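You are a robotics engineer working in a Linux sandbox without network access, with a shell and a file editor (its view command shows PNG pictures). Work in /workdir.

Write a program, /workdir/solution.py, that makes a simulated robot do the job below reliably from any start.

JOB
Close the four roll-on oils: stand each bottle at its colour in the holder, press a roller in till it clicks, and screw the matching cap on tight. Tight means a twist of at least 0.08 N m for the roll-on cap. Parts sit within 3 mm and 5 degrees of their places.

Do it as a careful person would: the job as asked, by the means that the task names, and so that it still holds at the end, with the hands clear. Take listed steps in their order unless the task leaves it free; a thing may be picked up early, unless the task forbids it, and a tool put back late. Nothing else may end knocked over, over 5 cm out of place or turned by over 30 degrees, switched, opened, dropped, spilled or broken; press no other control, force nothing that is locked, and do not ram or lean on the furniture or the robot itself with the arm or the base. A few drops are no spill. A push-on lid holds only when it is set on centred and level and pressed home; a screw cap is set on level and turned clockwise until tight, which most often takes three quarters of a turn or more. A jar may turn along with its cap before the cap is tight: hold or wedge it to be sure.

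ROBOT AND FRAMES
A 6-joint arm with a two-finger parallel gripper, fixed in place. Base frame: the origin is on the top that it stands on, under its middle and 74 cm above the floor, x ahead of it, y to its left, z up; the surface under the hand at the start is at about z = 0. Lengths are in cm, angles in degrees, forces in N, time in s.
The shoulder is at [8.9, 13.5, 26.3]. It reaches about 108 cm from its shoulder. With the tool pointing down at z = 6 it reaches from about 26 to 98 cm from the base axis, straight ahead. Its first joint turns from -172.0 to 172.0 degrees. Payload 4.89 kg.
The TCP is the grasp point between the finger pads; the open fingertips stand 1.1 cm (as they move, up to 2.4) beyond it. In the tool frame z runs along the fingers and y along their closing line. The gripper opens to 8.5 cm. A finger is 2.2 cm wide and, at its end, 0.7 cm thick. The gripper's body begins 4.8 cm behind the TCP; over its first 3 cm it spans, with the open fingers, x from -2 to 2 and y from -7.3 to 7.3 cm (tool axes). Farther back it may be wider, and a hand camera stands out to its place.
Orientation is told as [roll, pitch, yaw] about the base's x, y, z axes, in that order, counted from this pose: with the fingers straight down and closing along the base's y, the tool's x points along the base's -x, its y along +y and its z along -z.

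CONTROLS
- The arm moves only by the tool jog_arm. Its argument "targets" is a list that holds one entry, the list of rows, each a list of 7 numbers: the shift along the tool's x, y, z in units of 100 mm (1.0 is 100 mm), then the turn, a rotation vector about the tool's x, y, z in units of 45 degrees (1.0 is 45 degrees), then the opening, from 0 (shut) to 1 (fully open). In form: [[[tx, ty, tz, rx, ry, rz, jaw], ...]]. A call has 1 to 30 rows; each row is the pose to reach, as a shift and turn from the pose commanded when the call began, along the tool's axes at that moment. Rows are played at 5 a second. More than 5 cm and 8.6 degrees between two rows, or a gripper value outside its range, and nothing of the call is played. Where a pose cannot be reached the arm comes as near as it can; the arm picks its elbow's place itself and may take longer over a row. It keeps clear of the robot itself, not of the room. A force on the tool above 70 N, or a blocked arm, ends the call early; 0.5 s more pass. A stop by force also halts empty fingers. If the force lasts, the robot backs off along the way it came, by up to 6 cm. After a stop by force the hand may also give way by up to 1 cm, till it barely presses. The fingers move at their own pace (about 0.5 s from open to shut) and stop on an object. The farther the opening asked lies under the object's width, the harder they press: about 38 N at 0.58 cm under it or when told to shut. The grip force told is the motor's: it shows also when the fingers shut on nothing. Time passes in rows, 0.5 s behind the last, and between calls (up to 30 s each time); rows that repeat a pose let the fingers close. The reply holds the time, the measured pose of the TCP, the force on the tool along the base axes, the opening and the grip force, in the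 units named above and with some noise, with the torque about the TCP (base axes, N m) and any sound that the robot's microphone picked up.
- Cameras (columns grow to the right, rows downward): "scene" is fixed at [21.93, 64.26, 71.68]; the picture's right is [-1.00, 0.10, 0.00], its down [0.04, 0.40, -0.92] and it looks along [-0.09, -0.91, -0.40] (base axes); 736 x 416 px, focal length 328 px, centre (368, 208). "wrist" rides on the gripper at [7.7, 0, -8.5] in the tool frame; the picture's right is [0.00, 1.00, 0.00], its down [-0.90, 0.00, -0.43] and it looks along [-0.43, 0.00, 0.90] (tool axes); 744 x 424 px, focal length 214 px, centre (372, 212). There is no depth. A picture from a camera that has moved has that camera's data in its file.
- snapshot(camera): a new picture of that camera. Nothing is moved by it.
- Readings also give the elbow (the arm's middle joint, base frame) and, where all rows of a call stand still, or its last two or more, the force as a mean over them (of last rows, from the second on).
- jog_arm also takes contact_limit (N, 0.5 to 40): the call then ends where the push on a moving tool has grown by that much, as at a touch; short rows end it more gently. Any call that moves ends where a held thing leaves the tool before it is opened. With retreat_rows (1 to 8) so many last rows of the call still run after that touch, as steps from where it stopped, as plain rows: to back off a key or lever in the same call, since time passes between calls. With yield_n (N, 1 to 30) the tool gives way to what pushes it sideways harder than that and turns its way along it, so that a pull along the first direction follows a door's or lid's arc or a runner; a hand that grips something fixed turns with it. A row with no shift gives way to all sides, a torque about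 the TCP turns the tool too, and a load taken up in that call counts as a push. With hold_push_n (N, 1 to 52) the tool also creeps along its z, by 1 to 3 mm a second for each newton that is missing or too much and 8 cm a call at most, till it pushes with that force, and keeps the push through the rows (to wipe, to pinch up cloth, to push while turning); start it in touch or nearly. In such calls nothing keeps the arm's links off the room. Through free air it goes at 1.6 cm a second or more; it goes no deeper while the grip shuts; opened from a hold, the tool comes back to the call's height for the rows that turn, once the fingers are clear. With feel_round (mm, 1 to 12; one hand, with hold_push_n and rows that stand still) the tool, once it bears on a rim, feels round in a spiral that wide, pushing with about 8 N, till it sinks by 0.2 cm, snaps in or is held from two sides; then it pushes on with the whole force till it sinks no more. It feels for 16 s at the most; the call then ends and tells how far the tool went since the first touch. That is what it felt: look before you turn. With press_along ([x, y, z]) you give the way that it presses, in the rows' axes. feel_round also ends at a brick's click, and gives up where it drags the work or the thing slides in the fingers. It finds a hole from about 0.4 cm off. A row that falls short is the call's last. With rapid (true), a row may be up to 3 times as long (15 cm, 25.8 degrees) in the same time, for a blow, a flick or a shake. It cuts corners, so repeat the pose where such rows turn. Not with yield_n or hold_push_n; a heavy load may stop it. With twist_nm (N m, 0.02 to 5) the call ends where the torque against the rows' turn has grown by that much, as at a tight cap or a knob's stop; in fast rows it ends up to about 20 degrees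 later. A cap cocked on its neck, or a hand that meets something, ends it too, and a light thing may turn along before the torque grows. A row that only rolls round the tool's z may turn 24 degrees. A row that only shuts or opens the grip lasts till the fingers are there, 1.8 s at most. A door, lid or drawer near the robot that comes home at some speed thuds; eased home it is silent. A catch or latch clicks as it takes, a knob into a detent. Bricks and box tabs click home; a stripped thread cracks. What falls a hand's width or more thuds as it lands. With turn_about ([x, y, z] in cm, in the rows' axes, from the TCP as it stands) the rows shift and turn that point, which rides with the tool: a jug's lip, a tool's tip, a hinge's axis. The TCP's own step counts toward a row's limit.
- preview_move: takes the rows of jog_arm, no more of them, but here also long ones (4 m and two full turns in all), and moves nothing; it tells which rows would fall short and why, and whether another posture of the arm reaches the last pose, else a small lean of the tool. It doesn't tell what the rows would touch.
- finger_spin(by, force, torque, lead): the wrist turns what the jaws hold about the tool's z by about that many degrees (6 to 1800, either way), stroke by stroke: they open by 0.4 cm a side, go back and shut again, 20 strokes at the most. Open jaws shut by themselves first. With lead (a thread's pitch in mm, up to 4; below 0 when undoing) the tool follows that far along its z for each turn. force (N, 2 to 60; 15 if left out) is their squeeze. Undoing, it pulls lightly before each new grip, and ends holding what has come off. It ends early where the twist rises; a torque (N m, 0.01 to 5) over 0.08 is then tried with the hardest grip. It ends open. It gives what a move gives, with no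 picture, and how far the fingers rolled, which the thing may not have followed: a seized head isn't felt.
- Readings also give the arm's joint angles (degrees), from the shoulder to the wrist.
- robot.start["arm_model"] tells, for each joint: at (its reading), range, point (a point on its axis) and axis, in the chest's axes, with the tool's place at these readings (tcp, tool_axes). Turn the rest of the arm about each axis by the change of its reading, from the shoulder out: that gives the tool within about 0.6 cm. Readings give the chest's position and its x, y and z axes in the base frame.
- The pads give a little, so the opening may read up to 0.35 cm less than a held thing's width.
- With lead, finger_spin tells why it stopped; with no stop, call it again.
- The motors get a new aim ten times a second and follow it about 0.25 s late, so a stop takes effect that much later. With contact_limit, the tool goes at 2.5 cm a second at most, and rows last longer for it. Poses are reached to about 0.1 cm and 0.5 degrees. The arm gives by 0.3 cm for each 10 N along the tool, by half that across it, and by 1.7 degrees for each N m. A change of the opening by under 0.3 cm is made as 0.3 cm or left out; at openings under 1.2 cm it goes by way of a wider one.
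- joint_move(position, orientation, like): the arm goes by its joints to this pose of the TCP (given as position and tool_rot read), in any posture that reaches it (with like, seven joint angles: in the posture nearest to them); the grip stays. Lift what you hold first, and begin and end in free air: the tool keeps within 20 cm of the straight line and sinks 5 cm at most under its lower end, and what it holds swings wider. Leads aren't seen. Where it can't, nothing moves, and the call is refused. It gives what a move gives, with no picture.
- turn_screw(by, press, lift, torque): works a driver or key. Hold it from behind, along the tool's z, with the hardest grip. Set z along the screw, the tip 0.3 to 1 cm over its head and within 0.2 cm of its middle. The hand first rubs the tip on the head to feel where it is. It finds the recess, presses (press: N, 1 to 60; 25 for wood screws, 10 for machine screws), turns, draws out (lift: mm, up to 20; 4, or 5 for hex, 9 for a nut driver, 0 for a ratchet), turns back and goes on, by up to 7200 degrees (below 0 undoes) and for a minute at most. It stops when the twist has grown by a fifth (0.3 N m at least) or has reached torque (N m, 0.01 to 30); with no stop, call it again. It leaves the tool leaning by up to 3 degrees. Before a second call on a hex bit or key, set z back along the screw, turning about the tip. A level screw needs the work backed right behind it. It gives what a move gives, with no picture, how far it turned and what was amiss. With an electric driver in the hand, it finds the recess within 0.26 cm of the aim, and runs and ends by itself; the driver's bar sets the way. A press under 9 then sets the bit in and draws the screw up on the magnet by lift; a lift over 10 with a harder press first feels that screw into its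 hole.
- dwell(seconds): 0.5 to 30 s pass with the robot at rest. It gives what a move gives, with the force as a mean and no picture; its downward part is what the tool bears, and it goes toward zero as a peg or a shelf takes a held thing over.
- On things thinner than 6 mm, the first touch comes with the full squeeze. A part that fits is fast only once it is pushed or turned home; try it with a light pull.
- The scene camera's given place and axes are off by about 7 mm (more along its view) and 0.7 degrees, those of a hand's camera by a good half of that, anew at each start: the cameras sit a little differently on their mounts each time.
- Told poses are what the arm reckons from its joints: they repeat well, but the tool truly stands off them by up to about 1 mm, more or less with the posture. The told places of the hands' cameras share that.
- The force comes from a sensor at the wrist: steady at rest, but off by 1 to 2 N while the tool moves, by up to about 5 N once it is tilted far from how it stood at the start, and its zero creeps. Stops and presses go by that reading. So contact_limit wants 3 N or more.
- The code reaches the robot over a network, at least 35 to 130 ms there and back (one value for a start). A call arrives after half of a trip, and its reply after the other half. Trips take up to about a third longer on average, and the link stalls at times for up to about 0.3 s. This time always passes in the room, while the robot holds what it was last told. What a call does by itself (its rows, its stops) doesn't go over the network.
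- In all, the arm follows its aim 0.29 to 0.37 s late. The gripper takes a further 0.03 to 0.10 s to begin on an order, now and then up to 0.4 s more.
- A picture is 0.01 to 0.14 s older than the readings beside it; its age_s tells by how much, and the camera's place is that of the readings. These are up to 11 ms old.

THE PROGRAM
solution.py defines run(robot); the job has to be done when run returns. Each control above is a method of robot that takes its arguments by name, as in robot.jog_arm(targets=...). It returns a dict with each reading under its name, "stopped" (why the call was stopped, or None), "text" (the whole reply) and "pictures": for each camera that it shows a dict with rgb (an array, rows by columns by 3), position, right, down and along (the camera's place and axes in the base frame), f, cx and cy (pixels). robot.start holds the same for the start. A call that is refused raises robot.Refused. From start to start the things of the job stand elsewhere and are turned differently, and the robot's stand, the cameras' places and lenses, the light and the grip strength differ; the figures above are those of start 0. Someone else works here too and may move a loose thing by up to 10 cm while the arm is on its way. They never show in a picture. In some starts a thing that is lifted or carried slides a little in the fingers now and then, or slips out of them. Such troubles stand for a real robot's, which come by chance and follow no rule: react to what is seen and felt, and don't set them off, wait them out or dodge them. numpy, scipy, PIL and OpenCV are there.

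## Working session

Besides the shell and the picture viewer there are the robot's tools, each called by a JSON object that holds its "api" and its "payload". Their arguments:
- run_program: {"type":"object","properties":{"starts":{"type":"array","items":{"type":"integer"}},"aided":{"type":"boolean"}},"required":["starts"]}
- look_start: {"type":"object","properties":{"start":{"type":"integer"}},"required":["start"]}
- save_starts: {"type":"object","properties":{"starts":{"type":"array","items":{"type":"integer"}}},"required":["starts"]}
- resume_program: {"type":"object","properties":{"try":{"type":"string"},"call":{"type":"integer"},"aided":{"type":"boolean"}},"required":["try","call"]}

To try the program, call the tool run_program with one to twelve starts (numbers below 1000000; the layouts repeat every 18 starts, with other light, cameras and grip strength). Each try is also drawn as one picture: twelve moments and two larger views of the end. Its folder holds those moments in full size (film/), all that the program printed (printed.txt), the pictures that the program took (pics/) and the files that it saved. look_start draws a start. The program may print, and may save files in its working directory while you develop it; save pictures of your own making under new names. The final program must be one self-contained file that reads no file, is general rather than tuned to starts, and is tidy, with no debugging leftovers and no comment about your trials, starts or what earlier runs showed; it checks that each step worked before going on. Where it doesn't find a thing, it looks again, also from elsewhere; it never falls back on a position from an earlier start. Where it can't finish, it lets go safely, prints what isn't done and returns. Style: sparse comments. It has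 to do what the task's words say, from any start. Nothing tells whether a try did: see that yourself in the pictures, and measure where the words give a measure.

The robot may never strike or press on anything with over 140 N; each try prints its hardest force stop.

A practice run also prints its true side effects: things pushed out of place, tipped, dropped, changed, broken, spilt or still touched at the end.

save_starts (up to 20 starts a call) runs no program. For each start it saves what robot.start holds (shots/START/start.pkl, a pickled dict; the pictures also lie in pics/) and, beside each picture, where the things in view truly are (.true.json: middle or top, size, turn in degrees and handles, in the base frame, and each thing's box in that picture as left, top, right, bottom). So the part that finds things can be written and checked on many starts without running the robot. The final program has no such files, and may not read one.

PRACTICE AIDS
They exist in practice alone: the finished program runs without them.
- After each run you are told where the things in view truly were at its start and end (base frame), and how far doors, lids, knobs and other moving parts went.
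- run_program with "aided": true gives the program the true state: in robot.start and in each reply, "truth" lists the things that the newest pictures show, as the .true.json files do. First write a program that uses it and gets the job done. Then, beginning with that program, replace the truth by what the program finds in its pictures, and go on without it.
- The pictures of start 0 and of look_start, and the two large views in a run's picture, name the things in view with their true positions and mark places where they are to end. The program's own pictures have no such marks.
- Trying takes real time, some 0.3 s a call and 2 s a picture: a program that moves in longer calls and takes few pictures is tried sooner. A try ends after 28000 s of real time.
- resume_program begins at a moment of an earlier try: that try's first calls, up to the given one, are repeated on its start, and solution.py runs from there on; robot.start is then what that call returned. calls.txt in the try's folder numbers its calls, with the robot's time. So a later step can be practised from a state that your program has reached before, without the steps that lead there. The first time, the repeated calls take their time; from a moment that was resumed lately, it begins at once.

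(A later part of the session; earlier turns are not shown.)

View /workdir/tmp/a.png

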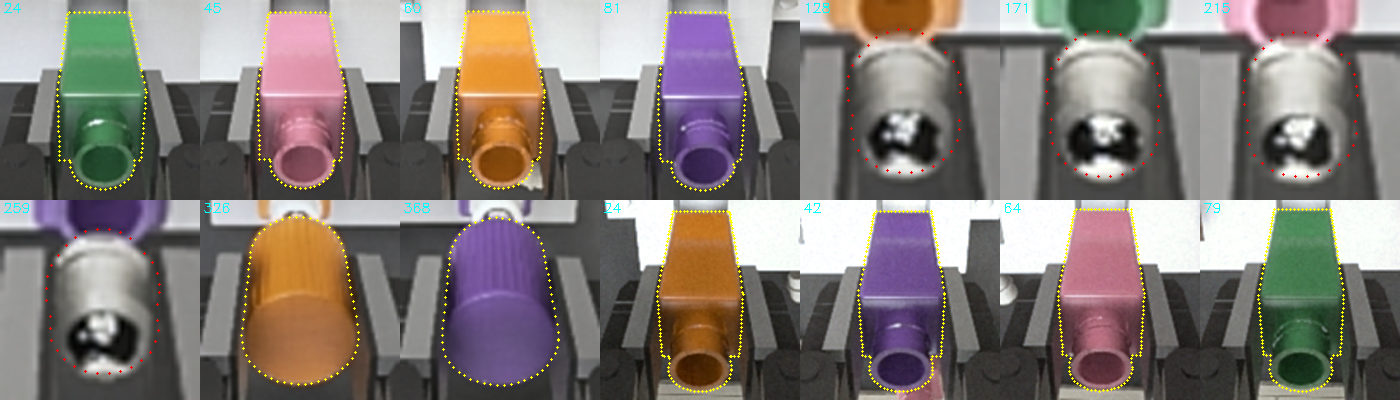

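```bash
cd /workdir && ls && wc -l src/*.py && cat src/a_base.py src/b_view.py
```

```text
build.sh
core.py
dev.py
exp1.py
exp2.py
exp3.py
exp4.py
layouts.py
lib0.py
pics
runs
shots
show.py
solution.py
src
start0
t1.py
t10.py
t11.py
t12.py
t13.py
t14.py
t15.py
t16.py
t2.py
t3.py
t4.py
t5.py
t6.py
t7.py
t8.py
t9.py
tmp
   56 src/a_base.py
  111 src/b_view.py
  118 src/c_holder.py
  251 src/d_parts.py
  203 src/e_bench.py
  133 src/m_arm.py
  249 src/n_hand.py
  248 src/o_job.py
   63 src/z_dev.py
    7 src/z_run.py
   12 src/z_x.py
 1451 total
"""Close four roll-on oils: bottles into the holder, rollers pressed in, caps screwed on.

Lengths are in cm and angles in degrees, in the base frame unless said otherwise.
"""
import itertools
from dataclasses import dataclass, replace
from functools import lru_cache

import cv2
import numpy as np
from scipy.optimize import least_squares
from scipy.spatial.transform import Rotation

UP = np.array([0.0, 0.0, 1.0])
TOOL_DOWN = np.diag([-1.0, 1.0, -1.0])

# name: (hue, half the hue range, least saturation)
HUES = {"orange": (33, 20, 0.30), "green": (133, 32, 0.17), "purple": (267, 27, 0.17),
        "pink": (338, 32, 0.11), "blue": (210, 20, 0.30)}
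COLOURS = ("orange", "green", "pink", "purple")


def unit(v):
    v = np.asarray(v, float)
    return v / np.linalg.norm(v, axis=-1, keepdims=True)


def wrap(angle, period=360.0):
    return (angle + period / 2) % period - period / 2


def heading(yaw):
    return np.array([np.cos(np.radians(yaw)), np.sin(np.radians(yaw)), 0.0])


def bearing(v):
    return float(np.degrees(np.arctan2(v[1], v[0])))


def at_height(p, z):
    return np.array([p[0], p[1], z], float)


def apart(p, q):
    return float(np.hypot(p[0] - q[0], p[1] - q[1]))


def turn(vector):
    return Rotation.from_rotvec(vector, degrees=True).as_matrix()


def tool(yaw, lean=0.0):
    """Tool axes. At yaw 0 the camera is on the -x side; a lean above 0 brings it on top."""
    return turn([0, 0, yaw]) @ turn([0, lean, 0]) @ TOOL_DOWN


# ---------------------------------------------------------------- pictures

class View:
    """A white-balanced picture with its camera.

    `mount` corrects the told camera pose; `tips` are corners of the two fingertips.
    """

    def __init__(self, picture, mount, tips=None):
        self.f = float(picture["f"])
        self.centre = np.array([picture["cx"], picture["cy"]]) - 0.5
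        self.told_position = np.array(picture["position"], float)
        self.told_axes = np.column_stack([picture[k] for k in ("right", "down", "along")])
        self.tips = tips
        self.set_mount(mount)
        rgb = np.asarray(picture["rgb"], np.float32)[:, :, :3]
        small = cv2.resize(rgb, None, fx=0.25, fy=0.25, interpolation=cv2.INTER_AREA).reshape(-1, 3)
        grey = small.mean(1)
        low, high = np.percentile(grey, [15, 50])
        dark = small[(grey >= low) & (grey <= high)] + 1.0
        cast = np.median(dark / dark.mean(1, keepdims=True), 0)
        # clipped highlights carry no cast
        fade = np.clip((255.0 - rgb.min(2, keepdims=True)) / 40.0, 0, 1)
        self.rgb = (rgb * (1 + (1 / cast - 1) * fade)).astype(np.float32)
        self.size = np.array(rgb.shape[1::-1])
        self._maps = {}

    def set_mount(self, mount):
        self.position = self.told_position + self.told_axes @ mount[:3]
        self.axes = self.told_axes @ turn(mount[3:])

    def project(self, points):
        local = (np.asarray(points) - self.position) @ self.axes
        return self.centre + self.f * local[..., :2] / np.maximum(local[..., 2:], 0.5)

    def cast(self, pixel, z):
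        """Where the pixel's ray meets the height z, or None."""
        ray = self.axes @ np.append((np.asarray(pixel) - self.centre) / self.f, 1.0)
        if ray[2] > -0.2 * np.linalg.norm(ray):
            return None
        return self.position + ray * (z - self.position[2]) / ray[2]

    def shows(self, pixels, margin=2.0):
        """Which pixels are in the picture and clear of the gripper."""
        u, v = pixels[..., 0], pixels[..., 1]
        ok = (u > margin) & (v > margin) & (u < self.size[0] - 1 - margin) & (v < self.size[1] - 1 - margin)
        if self.tips is None:
            return ok
        tips = self.project(self.tips)
        middle, inner = tips[:, 0].mean(), np.abs(tips[:, 0] - tips[:, 0].mean()).min()
        side = np.abs(u - middle)
        top = tips[:, 1].min() + 0.45 * np.clip(side - inner - 25, 0, 240)
        return ok & ((v < top - margin) | ((side < inner - margin) & (v < tips[:, 1].min() + 80)))

    def map(self, name):
        """Brightness ("white"), how much of a named colour there is, or pink that may be washed out ("pale")."""
        if name not in self._maps:
            r, g, b = self.rgb.transpose(2, 0, 1)
            if name == "white":
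                found = (r + g + b) / 3
            elif name == "pale":
                found = self.map("pink") + 0.4 * self.map("white")
            else:
                hue = np.radians(HUES[name][0])
                found = (r - (g + b) / 2) * np.cos(hue) + 0.866 * (g - b) * np.sin(hue)
            self._maps[name] = np.ascontiguousarray(found, np.float32)
        return self._maps[name]

    def mask(self, name):
        if "hsv" not in self._maps:
            self._maps["hsv"] = cv2.cvtColor(cv2.GaussianBlur(self.rgb, (0, 0), 0.8), cv2.COLOR_RGB2HSV)
        if ("mask", name) not in self._maps:
            h, s, v = self._maps["hsv"].transpose(2, 0, 1)
            hue, spread, least = HUES[name]
            found = (np.abs(wrap(h - hue)) < spread) & (s > least) & (s * v > 13)
            self._maps["mask", name] = found.astype(np.uint8)
        return self._maps["mask", name]

    def blobs(self, mask, z):
        """Middle and area of each patch of the mask, as if it lay at height z."""
        _, _, stats, middles = cv2.connectedComponentsWithStats(mask)
        found = []
        for (*_, count), pixel in zip(stats[1:], middles[1:]):
            point = self.cast(pixel, z) if count >= 8 else None
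            if point is not None:
                depth = (point - self.position) @ self.axes[:, 2]
                found.append((point, count * depth ** 3 / self.f ** 2 / (self.position[2] - z)))
        return found


def sample(image, pixels):
    flat = np.asarray(pixels, np.float32).reshape(-1, 1, 2)
    values = [cv2.remap(image, flat[i:i + 30000], None, cv2.INTER_LINEAR, borderMode=cv2.BORDER_REPLICATE)
              for i in range(0, len(flat), 30000)]
    return np.concatenate(values).reshape(pixels.shape[:-1] + image.shape[2:])


def find_edges(image, pixels, normals, reach):
    """Offset along each normal to where the image falls most steeply, and the size of that fall."""
    steps = np.arange(-reach - 2.0, reach + 2.01, 0.5)
    along = normals[:, ::-1] * [1, -1]
    lines = pixels[:, None] + steps[:, None] * normals[:, None]
    profile = sum(sample(image, lines + k * along[:, None]) for k in (-0.8, 0, 0.8)) / 3
    fall = profile[:, :-4] + profile[:, 1:-3] - profile[:, 3:-1] - profile[:, 4:]
    steps = steps[2:-2]
    best = np.argmax((fall * (1 - 0.25 * (steps / (reach + 1)) ** 2))[:, 1:-1], 1) + 1
    before, peak, after = (fall[np.arange(len(best)), best + k] for k in (-1, 0, 1))
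    shift = np.clip(0.5 * (before - after) / np.minimum(before - 2 * peak + after, -1e-6), -1, 1)
    return steps[best] + 0.5 * shift, peak / 2
```

```bash
cd /workdir && cat src/c_holder.py src/d_parts.py
```

```text
# ---------------------------------------------------------------- the holder

HOLDER_HALF = (12.5, 3.5)
HOLDER_TOP = 3.0
PITCH = 6.2
LABEL_HALF = (2.0, 0.85)
LABEL_OFF = 2.15
POCKET_HALF = 1.25
POCKET_OFF = -0.5
SLOTS = (np.arange(4) - 1.5) * PITCH


@dataclass
class Holder:
    """Its x runs along the row of pockets, its y toward the colour labels."""
    x: float
    y: float
    yaw: float
    colours: tuple

    def place(self, local):
        return np.asarray(local, float) @ turn([0, 0, self.yaw]).T + [self.x, self.y, 0.0]

    def local(self, points):
        return (np.asarray(points, float) - [self.x, self.y, 0.0]) @ turn([0, 0, self.yaw])

    def pocket(self, colour):
        return self.place([SLOTS[self.colours.index(colour)], POCKET_OFF, 0.0])

    def covers(self, point, margin=0.0):
        return bool(np.all(np.abs(self.local(point)[:2]) < np.add(HOLDER_HALF, margin)))


def rectangle(x, y, half_x, half_y, z, step=0.35):
    """Points on a level rectangle's sides, with their outward directions."""
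    points, outward = [], []
    for (nx, ny), half, out in (((1, 0), half_y, half_x), ((0, 1), half_x, half_y)):
        for sign, s in itertools.product((1, -1), np.linspace(0.3 - half, half - 0.3, int(2 * half / step))):
            points.append([x + nx * sign * out + ny * s, y + ny * sign * out + nx * s, z])
            outward.append([nx * sign, ny * sign, 0.0])
    return np.array(points), np.array(outward)


def rate_holder(view, holder):
    """How well a holder with this pose fits the picture, and its colours in order."""
    spots = [[(s + d, LABEL_OFF, HOLDER_TOP) for d in (-1.2, 0, 1.2)] for s in SLOTS]
    labels = view.project(holder.place(spots))
    if not view.shows(labels).all():
        return 0.0, None
    amounts = {c: sample(view.mask(c).astype(np.float32), labels).mean(1) for c in COLOURS}
    order = max(itertools.permutations(COLOURS), key=lambda o: sum(amounts[c][i] for i, c in enumerate(o)))
    top = [(x, y, HOLDER_TOP) for x in (-PITCH, 0, PITCH) for y in (-2.3, -0.5)]
    around = [(x, y, 0.0) for x in (-9, -3, 3, 9) for y in (-7.0, 6.5)]
    light, dark = (sample(view.map("white"), view.project(holder.place(p))) for p in (top, around))
    plate = np.mean(light > 1.3 * np.median(dark))
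    return plate * sum(amounts[c][i] for i, c in enumerate(order)) / 4, order


def spot_holder(view):
    """The holder by its row of labels, with its rating."""
    marks = [(c, p) for c in COLOURS for p, area in view.blobs(view.mask(c), HOLDER_TOP) if 2.5 < area < 15]
    best = (0.0, None)
    for (c1, p), (c2, q) in itertools.permutations(marks, 2):
        steps = round(apart(p, q) / PITCH)
        if c1 == c2 or not 2 <= steps <= 3 or abs(apart(p, q) / steps / PITCH - 1) > 0.1:
            continue
        yaw = bearing(q - p)
        for first in range(4 - steps):
            middle = (p + q) / 2 - heading(yaw) * (SLOTS[first] + steps * PITCH / 2) - heading(yaw + 90) * LABEL_OFF
            holder = Holder(middle[0], middle[1], yaw, COLOURS)
            rating, holder.colours = rate_holder(view, holder)
            if rating > best[0]:
                best = (rating, holder)
    return best


HOLDER_EDGES = [rectangle(s, LABEL_OFF, *LABEL_HALF, HOLDER_TOP) for s in SLOTS]
HOLDER_EDGES.append(rectangle(0, 0, *HOLDER_HALF, HOLDER_TOP))


def holder_edges(view, holder, reach):
    """Model points on the labels' and the top's edges, and where the picture has them."""
    found = []
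    for index, (points, outward) in enumerate(HOLDER_EDGES):
        pixels = view.project(holder.place(points))
        along = unit(view.project(holder.place(points + 0.05 * np.cross(outward, UP))) - pixels)
        normals = along[:, ::-1] * [1, -1]
        out = view.project(holder.place(points + 0.05 * outward)) - pixels
        normals *= np.sign(np.sum(normals * out, 1, keepdims=True))
        label = index < 4
        offsets, falls = find_edges(view.map(holder.colours[index] if label else "white"), pixels, normals, reach)
        ok = view.shows(pixels, reach + 2) & (falls > (8 if label else 20))
        found.append((points[ok], (pixels + offsets[:, None] * normals)[ok], normals[ok], np.full(ok.sum(), label)))
    return [np.concatenate(column) for column in zip(*found)]


def fit_holder(views, holder, mount, calibrate=False):
    """Refines the holder's pose, and with `calibrate` the camera's mount; also gives the misfit in pixels."""
    first = np.array([holder.x, holder.y, holder.yaw, *mount, 0.0, 0.0])
    firmness = np.array([0.1, 0.1, 0.1, *[0.5 if calibrate else 1e3] * 6, 1.0, 1.0])
    state = first.copy()

    def misfit(x, edges):
        moved, rows = Holder(*x[:3], holder.colours), []
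        for view, (points, pixels, normals, label) in zip(views, edges):
            view.set_mount(x[3:9])
            rows.append(np.sum((view.project(moved.place(points)) - pixels) * normals, 1) + np.where(label, *x[9:]))
        return np.concatenate(rows + [(x - first) * firmness])

    for reach in (9, 5, 3, 2) if calibrate else (5, 3, 2):
        for view in views:
            view.set_mount(state[3:9])
        edges = [holder_edges(view, Holder(*state[:3], holder.colours), reach) for view in views]
        state = least_squares(misfit, state, args=(edges,), loss="soft_l1", f_scale=0.3, max_nfev=25).x
    errors = np.abs(misfit(state, edges)[:-len(state)])
    return Holder(*state[:3], holder.colours), state[3:9], np.median(errors) if len(errors) > 60 else np.inf


# ---------------------------------------------------------------- the loose parts

def lathe(*profile):
    """Corners of a convex round piece from (radius, height) pairs."""
    angles = np.linspace(0, 2 * np.pi, 32, endpoint=False)
    return np.concatenate([np.column_stack([r * np.cos(angles), r * np.sin(angles), np.full(32, z)])
                           for r, z in profile])


def cuboid(half, low, high):
    return np.array(list(itertools.product((-half, half), (-half, half), (low, high))))


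@dataclass(eq=False)
class Kind:
    """A part's shape about its middle; z runs from its foot to its head."""
    name: str
    length: float
    radius: float
    width: float       # where it is gripped
    lying_height: float
    lying_tilt: float
    pieces: tuple


BOTTLE = Kind("bottle", 7.0, 1.2, 2.4, 1.2, 90, (cuboid(1.2, -3.5, 2.0), lathe((0.8, 2.0), (0.8, 3.5))))
CAP = Kind("cap", 3.3, 1.2, 2.4, 1.2, 90, (lathe((1.2, -1.65), (1.2, 1.55), (1.1, 1.65)),))
ROLLER = Kind("roller", 2.2, 0.8, 1.4, 0.75, 97, (
    lathe((0.44, -1.1), (0.6, -0.93), (0.6, -0.38)), lathe((0.78, -0.38), (0.78, -0.22)),
    lathe((0.7, -0.22), (0.7, 0.66), (0.5, 0.87))))


@dataclass(eq=False)
class Part:
    """`tilt` is 0 when it stands and 180 when upside down; lying, its head points along `yaw`."""
    kind: Kind
    colour: str
    centre: np.ndarray
    yaw: float = 0.0
    tilt: float = 0.0
    rating: float = 0.0
    laid: bool = False     # put there by the robot

    @property
    def axes(self):
        return turn([0, 0, self.yaw]) @ turn([0, self.tilt, 0])

    @property
    def lying(self):
        return 45 < self.tilt < 135

    @property
    def upright(self):
        return self.tilt <= 45

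    @property
    def shade(self):
        return "pale" if self.kind is CAP and self.colour == "pink" else self.colour

    @property
    def half_height(self):
        return self.kind.lying_height if self.lying else self.kind.length / 2

    @property
    def foot(self):
        return self.place([0, 0, -self.kind.length / 2])

    def place(self, local):
        return np.asarray(local) @ self.axes.T + self.centre

    def __str__(self):
        return self.kind.name if self.kind is ROLLER else f"{self.colour} {self.kind.name}"


def outline(view, part, spacing=1.5):
    """The part's outline in the picture: its own points, their pixels and the outward normals."""
    hulls = []
    for piece in part.kind.pieces:
        pixels = view.project(part.place(piece))
        order = cv2.convexHull(pixels.astype(np.float32), returnPoints=False)[:, 0]
        corners = pixels[order]
        sides = np.roll(corners, -1, 0) - corners
        lengths = np.linalg.norm(sides, axis=1) + 1e-9
        normals = sides[:, ::-1] * [1, -1] / lengths[:, None]
        normals *= np.sign(np.sum(normals * (corners - corners.mean(0))))
        hulls.append((piece[order], corners, lengths, normals))
    found = []
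    for index, (points, corners, lengths, normals) in enumerate(hulls):
        ends = np.cumsum(lengths)
        at = np.arange(0.01, ends[-1], max(spacing, ends[-1] / 150))
        side = np.searchsorted(ends, at)
        share = (1 - (ends[side] - at) / lengths[side])[:, None]
        own = points[side] * (1 - share) + points[(side + 1) % len(points)] * share
        pixels = view.project(part.place(own))
        free = np.ones(len(own), bool)
        for other, (_, corners2, _, normals2) in enumerate(hulls):
            if other != index:
                free &= (pixels @ normals2.T - np.sum(corners2 * normals2, 1)).max(1) > 0.3
        found.append((own[free], pixels[free], normals[side][free]))
    return [np.concatenate(column) for column in zip(*found)]


def part_edges(view, part, reach):
    points, pixels, normals = outline(view, part)
    ok = view.shows(pixels, reach + 2)
    if ok.sum() < 5:
        return None
    offsets, falls = find_edges(view.map(part.shade), pixels[ok], normals[ok], reach)
    clear = falls > max(5.0, 0.25 * np.percentile(falls, 70))
    return points[ok][clear], (pixels[ok] + offsets[:, None] * normals[ok])[clear], normals[ok][clear]


def fit_part(views, part, free="xya", reaches=(5, 3, 2)):
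    """Fits the outline to the pictures' edges. `free` names what may change: x, y, z, yaw (a), tilt (t)."""
    if not part.lying and part.kind in (CAP, ROLLER):
        free = free.replace("a", "")
    chosen = ["xyzat".index(k) for k in free]
    scale = np.array([1.0, 1.0, 1.0, 40.0, 40.0])

    def moved(change):
        full = np.zeros(5)
        full[chosen] = change
        full *= scale
        return replace(part, centre=part.centre + full[:3], yaw=part.yaw + full[3], tilt=part.tilt + full[4])

    for reach in reaches:
        edges = [(view, e) for view in views if (e := part_edges(view, part, reach)) is not None]
        if sum(len(e[0]) for _, e in edges) < 12:
            break

        def misfit(change):
            trial = moved(change)
            return np.concatenate([np.sum((v.project(trial.place(p)) - q) * n, 1) for v, (p, q, n) in edges])

        errors = misfit(np.zeros(len(chosen)))
        slopes = np.column_stack([(misfit(1e-3 * e) - errors) / 1e-3 for e in np.eye(len(chosen))]
                                 + [np.ones(len(errors))])
        prior = np.diag([2.0] * len(chosen) + [0.1 * len(errors)])
        step = np.zeros(len(chosen) + 1)
        for softness in (reach, 0.5 * reach, 0.3 * reach, 0.2 * reach):
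            weights = 1 / (1 + ((errors + slopes @ step) / softness) ** 2)
            step = -np.linalg.solve(slopes.T * weights @ slopes + prior, slopes.T @ (weights * errors))
        part = moved(step[:-1])
    return part


def rate_part(view, part):
    """The share of the part's outline that lies on an edge of its colour; None when out of sight."""
    _, pixels, normals = outline(view, part)
    ok = view.shows(pixels, 4)
    if len(pixels) < 10 or ok.mean() < 0.6:
        return None
    pixels, normals = pixels[ok], normals[ok]
    image, within = view.map(part.shade), pixels - 2.5 * normals
    inside, outside = (np.median(sample(image, p)) for p in (within, pixels + 3.5 * normals))
    tints = {c: np.mean(sample(view.map(c), within)) for c in HUES}
    tint = max(tints, key=tints.get)
    if part.kind is ROLLER:
        if inside < 1.25 * outside or tints[tint] > 0.2 * inside:
            return 0.0
    elif tint != part.colour or tints[tint] < 6:
        return 0.0
    offsets, falls = find_edges(image, pixels, normals, 2.5)
    offsets -= np.clip(np.median(offsets), -0.5, 0.5)
    return float(np.mean((falls > max(0.2 * (inside - outside), 4.0)) * np.exp(-offsets ** 2 / 1.3)))


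def rated(views, part):
    """The part with its rating over those pictures that have it in sight; near ones count most."""
    marks = [(r, np.linalg.norm(v.position - part.centre) ** -2) for v in views
             if (r := rate_part(v, part)) is not None]
    if not marks:
        return replace(part, rating=0.0)
    ratings, weights = np.array(marks).T
    return replace(part, rating=0.3 * ratings.max() + 0.7 * np.average(ratings, weights=weights))


def hollowness(views, cap, end):
    """How dark the cap's end face (-1 foot, 1 head) is within its rim: a sum of votes, above 0 if open."""
    angles = np.linspace(0, 2 * np.pi, 16, endpoint=False)
    ring = np.column_stack([np.cos(angles), np.sin(angles), 0 * angles])
    face = np.array([0, 0, end * CAP.length / 2])
    votes = 0.0
    for view in views:
        sight = view.position - cap.place(face)
        facing = end * unit(sight) @ cap.axes[:, 2]
        size = facing * view.f / np.linalg.norm(sight)
        rim, hole = (view.project(cap.place(ring * r + face)) for r in (1.03, 0.45))
        if size > 2.8 and view.shows(rim).all() and (rate_part(view, cap) or 0) > 0.4:
            light = view.map("white")
            ratio = np.median(sample(light, hole)) / np.median(sample(light, rim))
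            votes += np.clip((0.86 - ratio) / 0.1, -1, 1) * (size / 6) ** 2
    return votes


def face_cap(views, cap):
    """The cap with its head and foot the right way round."""
    if hollowness(views, cap, -1) >= hollowness(views, cap, 1):
        return cap
    return replace(cap, yaw=cap.yaw + 180) if cap.lying else replace(cap, tilt=180 - cap.tilt)


def silhouette(view, part, origin, shape, grow=0):
    mask = np.zeros(shape, np.uint8)
    for piece in part.kind.pieces:
        hull = cv2.convexHull((view.project(part.place(piece)) - origin).astype(np.float32))
        corners = np.round(np.clip(hull, -2000, 2000) * 8).astype(np.int32)
        cv2.fillConvexPoly(mask, corners, 1, shift=3)
        if grow:
            cv2.polylines(mask, [corners], True, 1, 2 * grow + 1, shift=3)
    return mask


def guesses(view, kind, colour, patch, origin, level):
    """For each way that the kind can rest, the pose whose silhouette best matches the patch."""
    rows, columns = np.nonzero(patch)
    pixel = np.array([columns.mean(), rows.mean()]) + origin
    lying = (kind.lying_height, kind.lying_tilt, range(0, 180 if kind is CAP else 360, 20))
    standing = (kind.length / 2, 0, range(0, 90 if kind is BOTTLE else 1, 22))
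    found = []
    for height, tilt, yaws in (standing, lying):
        centre = view.cast(pixel, height)
        if centre is None:
            continue
        centre = view.cast(pixel, height + level(centre))
        best = (0.5, None)
        for yaw in yaws:
            part = Part(kind, colour, centre, yaw, tilt)
            mask = silhouette(view, part, origin, patch.shape)
            if not 0.4 < mask.sum() / len(rows) < 2.5:
                break
            overlap = (mask & patch).sum() / (mask | patch).sum()
            if overlap > best[0]:
                best = (overlap, part)
        if best[1] is not None:
            found.append(best[1])
    return found


def settle(views, part):
    """Fits the part to the pictures and finds out which way round it is."""
    part = rated(views, fit_part(views, part))
    if part.kind is CAP:
        return face_cap(views, part)
    if part.lying:
        shift = heading(part.yaw) * (-0.23 if part.kind is ROLLER else 0.0)
        other = rated(views, fit_part(views, replace(part, yaw=part.yaw + 180, centre=part.centre + shift)))
        return max(part, other, key=lambda p: p.rating)
    return part
```

```bash
cd /workdir && cat src/e_bench.py src/m_arm.py
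```

```text
# ---------------------------------------------------------------- the bench and what is in the way

CARD_HALF, CARD_HEIGHT, CARD_DEPTH = 21.0, 26.5, 19.3
CARD_SLOPE = np.radians(63)
BLOCK_HALF, BLOCK_TOP = 5.5, 1.8
POCKET_FLOOR = 0.6
STAND = (0.5, -6.3, 0.0, 15.0, 16.2, 10.0)   # the robot's own base plate: x, y, yaw, half sizes, top
SURE = 0.55


def spot_card(views, holder):
    """The leaning instruction card behind the holder: the middle of its foot and its yaw, or None."""
    slope = np.array([0, -np.cos(CARD_SLOPE), np.sin(CARD_SLOPE)])
    pairs = [([x, 0, 0] + 0.9 * slope, [x, 0.9, 0]) for x in np.linspace(-19, 19, 14)]
    pairs += [([side * (CARD_HALF - 0.9), 0, 0] + up * slope, [side * (CARD_HALF + 0.9), 0, 0] + up * slope)
              for side in (-1, 1) for up in (1, 2, 3.5, 5, 8, 12)]
    pairs = np.array(pairs, float)
    grid = (np.arange(-20, 21, 1.5), np.arange(-30, -6, 1.0), np.arange(-20, 21, 2.5))
    for _ in range(2):
        poses = np.array(list(itertools.product(*grid)))
        turns = turn(poses[:, 2:] * UP)
        points = holder.place(np.einsum("nij,pkj->npki", turns, pairs) + (poses * [1, 1, 0])[:, None, None])
        total, count = np.zeros(points.shape[:2]), np.full(points.shape[:2], 0.3)
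        for view in views:
            pixels = view.project(points)
            seen = view.shows(pixels).all(2)
            light = np.log(sample(view.map("white"), pixels) + 5)
            total += seen * np.clip((light[..., 0] - light[..., 1]) / 0.5, -1, 1)
            count += seen
        ratings = (total / count).mean(1)
        best = poses[ratings >= ratings.max() - 0.01].mean(0)
        grid = [value + np.linspace(-1, 1, 9) * span for value, span in zip(best, (1.6, 1.2, 2.5))]
    if ratings.max() < 0.35:
        return None
    return holder.place([best[0], best[1], 0]), holder.yaw + best[2]


def spot_block(views):
    """The blue block as an obstacle, or None."""
    best = (0.6, None)
    for view in views:
        contours, _ = cv2.findContours(view.mask("blue"), cv2.RETR_EXTERNAL, cv2.CHAIN_APPROX_NONE)
        for contour in (c[::3, 0] for c in contours if len(c) > 100):
            points = [view.cast(pixel, BLOCK_TOP) for pixel in contour]
            if any(p is None for p in points):
                continue
            points = np.array(points, np.float32)[:, :2].copy()
            (x, y), sides, yaw = cv2.minAreaRect(points)
            rating = cv2.contourArea(points) / (2 * BLOCK_HALF) ** 2
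            rating = min(rating, 1.0) - 0.1 * np.abs(np.subtract(sides, 2 * BLOCK_HALF)).sum()
            if rating > best[0]:
                best = (rating, (x, y, yaw, sides[0] / 2, sides[1] / 2, BLOCK_TOP))
    return best[1]


def inside_box(point, box, margin=0.0):
    local = (at_height(point, 0) - at_height(box, 0)) @ turn([0, 0, box[2]])
    return abs(local[0]) < box[3] + margin and abs(local[1]) < box[4] + margin


class Bench:
    """What is known of the table: the fixed things, the loose parts, and how far each oil has come."""

    def __init__(self, holder):
        self.holder = holder
        self.card = None
        self.block = None
        self.parts = []
        self.last_seen = None
        self.trodden = [np.zeros(3)]
        self.done = {BOTTLE: set(), ROLLER: set(), CAP: set()}

    def seated(self, colour):
        centre = at_height(self.holder.pocket(colour), POCKET_FLOOR + BOTTLE.length / 2)
        return Part(BOTTLE, colour, centre, self.holder.yaw)

    def level(self, point):
        """The height of the surface at this place."""
        if self.holder.covers(point):
            return HOLDER_TOP
        return BLOCK_TOP if self.block and inside_box(point, self.block) else 0.0

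    def on_table(self, point, margin):
        corners = np.array(self.trodden, np.float32)[:, :2].copy()
        return cv2.pointPolygonTest(cv2.convexHull(corners), (float(point[0]), float(point[1])), True) > margin

    def find(self, kind, colour=None):
        return [p for p in self.parts if p.kind is kind and (kind is ROLLER or colour in (None, p.colour))]

    def missing(self):
        """Kind and colour of each loose part whose place isn't known."""
        wanted = [(kind, c) for kind in (BOTTLE, CAP) for c in COLOURS
                  if c not in self.done[kind] and not self.find(kind, c)]
        return wanted + [(ROLLER, "white")] * (len(COLOURS) - len(self.done[ROLLER]) - len(self.find(ROLLER)))

    def tallest_loose(self):
        """How high a loose part may stand, wherever it is."""
        return BOTTLE.length if len(self.done[BOTTLE]) < len(COLOURS) else CAP.length

    def forget(self, part):
        self.parts = [p for p in self.parts if p is not part]

    def remember(self, part):
        same = self.find(part.kind, part.colour)
        if part.kind is ROLLER:
            same = [p for p in same if apart(p.centre, part.centre) < 1.3]
        self.parts = [p for p in self.parts if p not in same] + [part]
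        return part

    def card_gap(self, points):
        local = (points - self.card[0]) @ turn([0, 0, self.card[1]])
        face = local[..., 1] * np.sin(CARD_SLOPE) + local[..., 2] * np.cos(CARD_SLOPE)
        outside = np.stack([np.abs(local[..., 0]) - CARD_HALF,
                            np.max([face, -local[..., 1] - CARD_DEPTH, local[..., 2] - CARD_HEIGHT], 0)])
        return np.linalg.norm(np.maximum(outside, 0), axis=0) + np.minimum(outside.max(0), 0)

    def boxes(self, ignore=None):
        holder = self.holder
        found = [STAND, (holder.x, holder.y, holder.yaw, *HOLDER_HALF, HOLDER_TOP),
                 (holder.x, holder.y, holder.yaw, HOLDER_HALF[0] + 2.2, 1.2, 0.7)]
        found += [self.block] if self.block else []
        for part in self.parts + [self.seated(c) for c in self.done[BOTTLE]]:
            if part is ignore:
                continue
            (x, y, z), radius, half = part.centre, part.kind.radius, part.kind.length / 2
            if part.lying:
                found.append((x, y, part.yaw, half, radius, z + radius))
            elif part.kind is not BOTTLE:
                found.append((x, y, part.yaw, radius, radius, z + half))
            else:
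                neck = (1.2, 2.0) if part.colour in self.done[CAP] else (0.8, 1.6 * (part.colour in self.done[ROLLER]))
                found += [(x, y, part.yaw, radius, radius, z + 2.0), (x, y, part.yaw, neck[0], neck[0], z + half + neck[1])]
        return np.array(found, float)

    def clearance(self, spheres, boxes):
        """The least gap between spheres (x, y, z, radius) and the things on the table."""
        dx, dy = spheres[:, :1] - boxes[:, 0], spheres[:, 1:2] - boxes[:, 1]
        cos, sin = np.cos(np.radians(boxes[:, 2])), np.sin(np.radians(boxes[:, 2]))
        outside = np.stack([np.abs(dx * cos + dy * sin) - boxes[:, 3], np.abs(dy * cos - dx * sin) - boxes[:, 4],
                            spheres[:, 2:3] - boxes[:, 5]])
        gaps = (np.linalg.norm(np.maximum(outside, 0), axis=0) + np.minimum(outside.max(0), 0)).min(1)
        if self.card:
            gaps = np.minimum(gaps, self.card_gap(spheres[:, :3]) - 0.3)
        return float((gaps - spheres[:, 3]).min())

    def backdrop(self, view):
        """Mask of the holder, of what stands in it, and of the card."""
        shape = view.rgb.shape[:2]
        mask = np.zeros(shape, np.uint8)
        for colour in self.done[BOTTLE]:
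            bottle = self.seated(colour)
            for rise in (0.0, 2.0):
                mask |= silhouette(view, replace(bottle, centre=bottle.centre + rise * UP), 0, shape, 3)
        faces = [self.holder.place(rectangle(s, LABEL_OFF, 2.3, 1.15, HOLDER_TOP)[0]) for s in SLOTS]
        faces.append(self.holder.place(rectangle(0, 0, HOLDER_HALF[0] + 2.4, 1.4, 0.4)[0]))
        if self.card:
            slope = np.array([0, -np.cos(CARD_SLOPE), np.sin(CARD_SLOPE)])
            sheet = np.array([[x, 0, 0] + up * slope for x in np.linspace(-21, 21, 22) for up in np.arange(0.5, 30)])
            faces.append(sheet @ turn([0, 0, self.card[1]]).T + self.card[0])
        for face in faces:
            face = face[(face - view.position) @ view.axes[:, 2] > 2]
            if len(face) > 2:
                cv2.fillConvexPoly(mask, cv2.convexHull(np.round(view.project(face)).astype(np.int32)), 1)
        return mask

    def patches(self, view, explained):
        """Coloured or bright patches that nothing known accounts for: colour, mask and the mask's origin."""
        grey = cv2.GaussianBlur(view.map("white"), (0, 0), 0.8)
        masks = [(c, view.mask(c)) for c in COLOURS]
        masks += [("white", (grey > least).astype(np.uint8)) for least in (205, 135, 170, 100, 240, 70)]
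        for colour, mask in masks:
            _, labels, stats, middles = cv2.connectedComponentsWithStats(mask)
            for index in np.nonzero((stats[1:, 4] > 40) & (stats[1:, 4] < 15000))[0] + 1:
                left, top, width, height, count = stats[index]
                point = view.cast(middles[index], 1.0)
                if point is None or apart(point, view.position) > 1.3 * view.position[2]:
                    continue
                patch = labels[top:top + height, left:left + width] == index
                if explained[top:top + height, left:left + width][patch].mean() < 0.5 and view.shows(middles[index], 5):
                    yield colour, np.pad(patch, 12).astype(np.uint8), np.array([left - 12, top - 12])

    def scan(self, views):
        """Finds the parts in the pictures that aren't where they were thought to be."""
        sure = [p for p in self.parts if rated(views, p).rating > 0.4]
        for view in views:
            explained = self.backdrop(view)
            for part in sure:
                explained |= silhouette(view, part, 0, explained.shape, 3)
            for colour, patch, origin in self.patches(view, explained):
                kinds = [(ROLLER, colour), (CAP, "pink")] if colour == "white" else [(BOTTLE, colour), (CAP, colour)]
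                options = [guess for kind, shade in kinds if shade not in self.done[kind]
                           for guess in guesses(view, kind, shade, patch, origin, self.level)]
                options = [rated([view], fit_part([view], guess)) for guess in options]
                options = [settle(views, p) for p in options if p.rating > SURE]
                part = max(options, key=lambda p: p.rating, default=None)
                if part is None or part.rating < SURE:
                    continue
                rivals = [p for p in sure if p.kind is part.kind is not ROLLER and p.colour == part.colour]
                if all(rated(views, p).rating < part.rating for p in rivals):
                    sure = [p for p in sure if p not in rivals] + [self.remember(part)]
                    explained |= silhouette(view, part, 0, explained.shape, 3)


# ---------------------------------------------------------------- the arm

FULL_GAP = 8.5
CAMERA_OUT = 7.7
UPPER_ARM, FOREARM = 42.5, 39.2
WRIST_BACK, WRIST_LINK, FOREARM_ASIDE = 24.2, 10.0, 12.7


def tip_reach(gap):
    """How far the fingertips stand beyond the TCP at this opening."""
    return np.sqrt(5.75 ** 2 - (3.7 - (FULL_GAP - gap) / 2) ** 2) - 3.3


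def tip_corners(position, axes, gap):
    corners = [(x, side * gap / 2, tip_reach(gap)) for x in (-1.1, 1.1) for side in (-1, 1)]
    return np.array(corners) @ axes.T + position


@lru_cache(maxsize=None)
def hand_spheres(gap):
    """Spheres (x, y, z, radius) in the tool frame that cover the gripper and its camera."""
    tip, half = tip_reach(gap), gap / 2
    finger = [(x, half + 0.35, tip - back, 0.4 + 0.07 * back) for x in (-0.7, 0.7) for back in (0.4, 1.2, 2.1, 3.0)]
    finger += [(x, half + 1.0, tip - 4.2, 1.0) for x in (-0.9, 0.9)]
    finger += [(0, y, z, 1.0) for y, z in np.linspace((half + 2.3, tip - 5.0), (6.2, tip - 9.4), 5)]
    finger += [(x, y, z, 0.9) for x in (-1.1, 1.1) for y, z in np.linspace((half + 0.75, tip - 5.3), (1.6, -7.3), 3)]
    finger += [(-4.6, 1.3, z, 1.3) for z in (-8.5, -11.0)]
    body = [(0, 0, -10.5, 4.2), (0, 0, -14.5, 4.2), (0, 0, -19.0, 4.5), (7.6, 0, -9.2, 2.9), (4.5, 0, -10.5, 2.0)]
    return np.array(finger + [(x, -y, z, r) for x, y, z, r in finger] + body)


class Trouble(Exception):
    """A step did not go as planned; the job goes on from a fresh look."""


class Arm:
    """Moves the tool through poses (x, y, z, yaw, lean)."""

    def __init__(self, robot):
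        self.robot = robot
        self.mount = np.zeros(6)
        self.jaw = FULL_GAP
        model = {k: np.array(v, float) for k, v in robot.start["arm_model"].items()}
        self.shoulder = np.array(robot.start["chest position"], float) + model["point"][0]
        self.offset = abs((model["tcp"] - model["point"][0]) @ model["axis"][1])
        self.sounds = ""
        self.note(robot.start)

    def note(self, reply):
        self.reply = reply
        self.position = np.array(reply["position"], float)
        self.axes = Rotation.from_euler("xyz", reply["tool_rot"], degrees=True).as_matrix() @ TOOL_DOWN
        self.gap = float(reply["finger_gap"])
        self.sounds += str(reply.get("heard", ""))
        unturned = reply["joint angles"][0] - reply["joint angles"][6]
        self.yaw = unturned + wrap(bearing(self.axes[:, 1]) - 90 - unturned)
        self.lean = float(np.degrees(np.arctan2(-self.axes[:, 2] @ heading(self.yaw), -self.axes[2, 2])))
        return reply

    def swing(self, p):
        """The first joint's angle with the wrist over p: the yaw of an unturned wrist."""
        reach = max(apart(p, self.shoulder), self.offset + 1)
        return bearing(np.asarray(p)[:2] - self.shoulder[:2]) - np.degrees(np.arcsin(self.offset / reach))

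    def wrist(self, pose):
        """The wrist's middle, the first joint's angle, the wrist link's direction and the last joint's angle."""
        axes = tool(*pose[3:])
        middle = pose[:3] - WRIST_BACK * axes[:, 2]
        swing = self.swing(middle)
        link = unit(np.cross(heading(swing + 90), axes[:, 2]))
        return middle, swing, link, bearing([link @ axes[:, 0], -link @ axes[:, 1]])

    def unwound(self, pose):
        """The same pose, its yaw counted as the last joint gets there."""
        _, swing, _, roll = self.wrist(pose)
        return np.array([*pose[:3], swing - roll + wrap(pose[3] - swing + roll), pose[4]])

    def spheres(self, pose, gap):
        """Spheres that cover the hand, the wrist and the forearm; None if the pose is out of reach."""
        middle, swing, link, roll = self.wrist(pose)
        corner = middle + WRIST_LINK * link
        end = corner - FOREARM_ASIDE * heading(swing + 90)
        out, up = (end - self.shoulder) @ heading(swing), end[2] - self.shoulder[2]
        span = np.hypot(out, up)
        if abs(roll) > 170 or out < 9 or not 13 < span < UPPER_ARM + FOREARM - 0.7:
            return None
        rise = np.arctan2(up, out) + np.arccos((UPPER_ARM ** 2 + span ** 2 - FOREARM ** 2) / (2 * UPPER_ARM * span))
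        elbow = self.shoulder + UPPER_ARM * (np.cos(rise) * heading(swing) + np.sin(rise) * UP)
        links = np.concatenate([np.linspace(middle, corner, 3), np.linspace(corner, end, 3)[1:],
                                np.linspace(end, elbow, 7)[1:]])
        hand = hand_spheres(round(gap, 1))
        return np.concatenate([np.column_stack([hand[:, :3] @ tool(*pose[3:]).T + pose[:3], hand[:, 3]]),
                               np.column_stack([links, np.full(len(links), 5.5)])])

    def pose(self, position=None):
        return np.array([*(self.position if position is None else position), self.yaw, self.lean])

    def row(self, pose):
        shift = self.axes.T @ (pose[:3] - self.position) / 10
        rotation = Rotation.from_matrix(self.axes.T @ tool(*pose[3:])).as_rotvec(degrees=True) / 45
        return [float(v) for v in (*shift, *rotation, np.clip(self.jaw / FULL_GAP, 0, 1))]

    def jog(self, rows, **options):
        return self.note(self.robot.jog_arm(targets=[rows], **options))["stopped"]

    def follow(self, poses, step=4.0, **options):
        """Goes through the poses, pausing at each; returns why it stopped early, or None."""
        path, last = [], self.pose()
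        for pose in poses:
            change = pose - last
            count = int(np.ceil(max(np.linalg.norm(change[:3]) / step, np.hypot(*change[3:]) / 7.0, 1)))
            path += [last + change * k / count for k in range(1, count + 1)] + [pose, pose]
            last = pose
        path.pop()
        while path:
            count = len(path) if len(path) <= 30 else 20
            if stopped := self.jog([self.row(p) for p in path[:count]], **options):
                return stopped
            path = path[count:]
        return None

    def stay(self, rows, jaw=None, **options):
        """Rows that stand still: to work the fingers or to press."""
        self.jaw = self.jaw if jaw is None else jaw
        return self.jog([[0.0] * 6 + [float(np.clip(self.jaw / FULL_GAP, 0, 1))]] * rows, **options)

    def view(self, reply):
        return View(reply["pictures"]["wrist"], self.mount, tip_corners(self.position, self.axes, self.gap))

    def look(self):
        return self.view(self.robot.snapshot(camera="wrist"))
```

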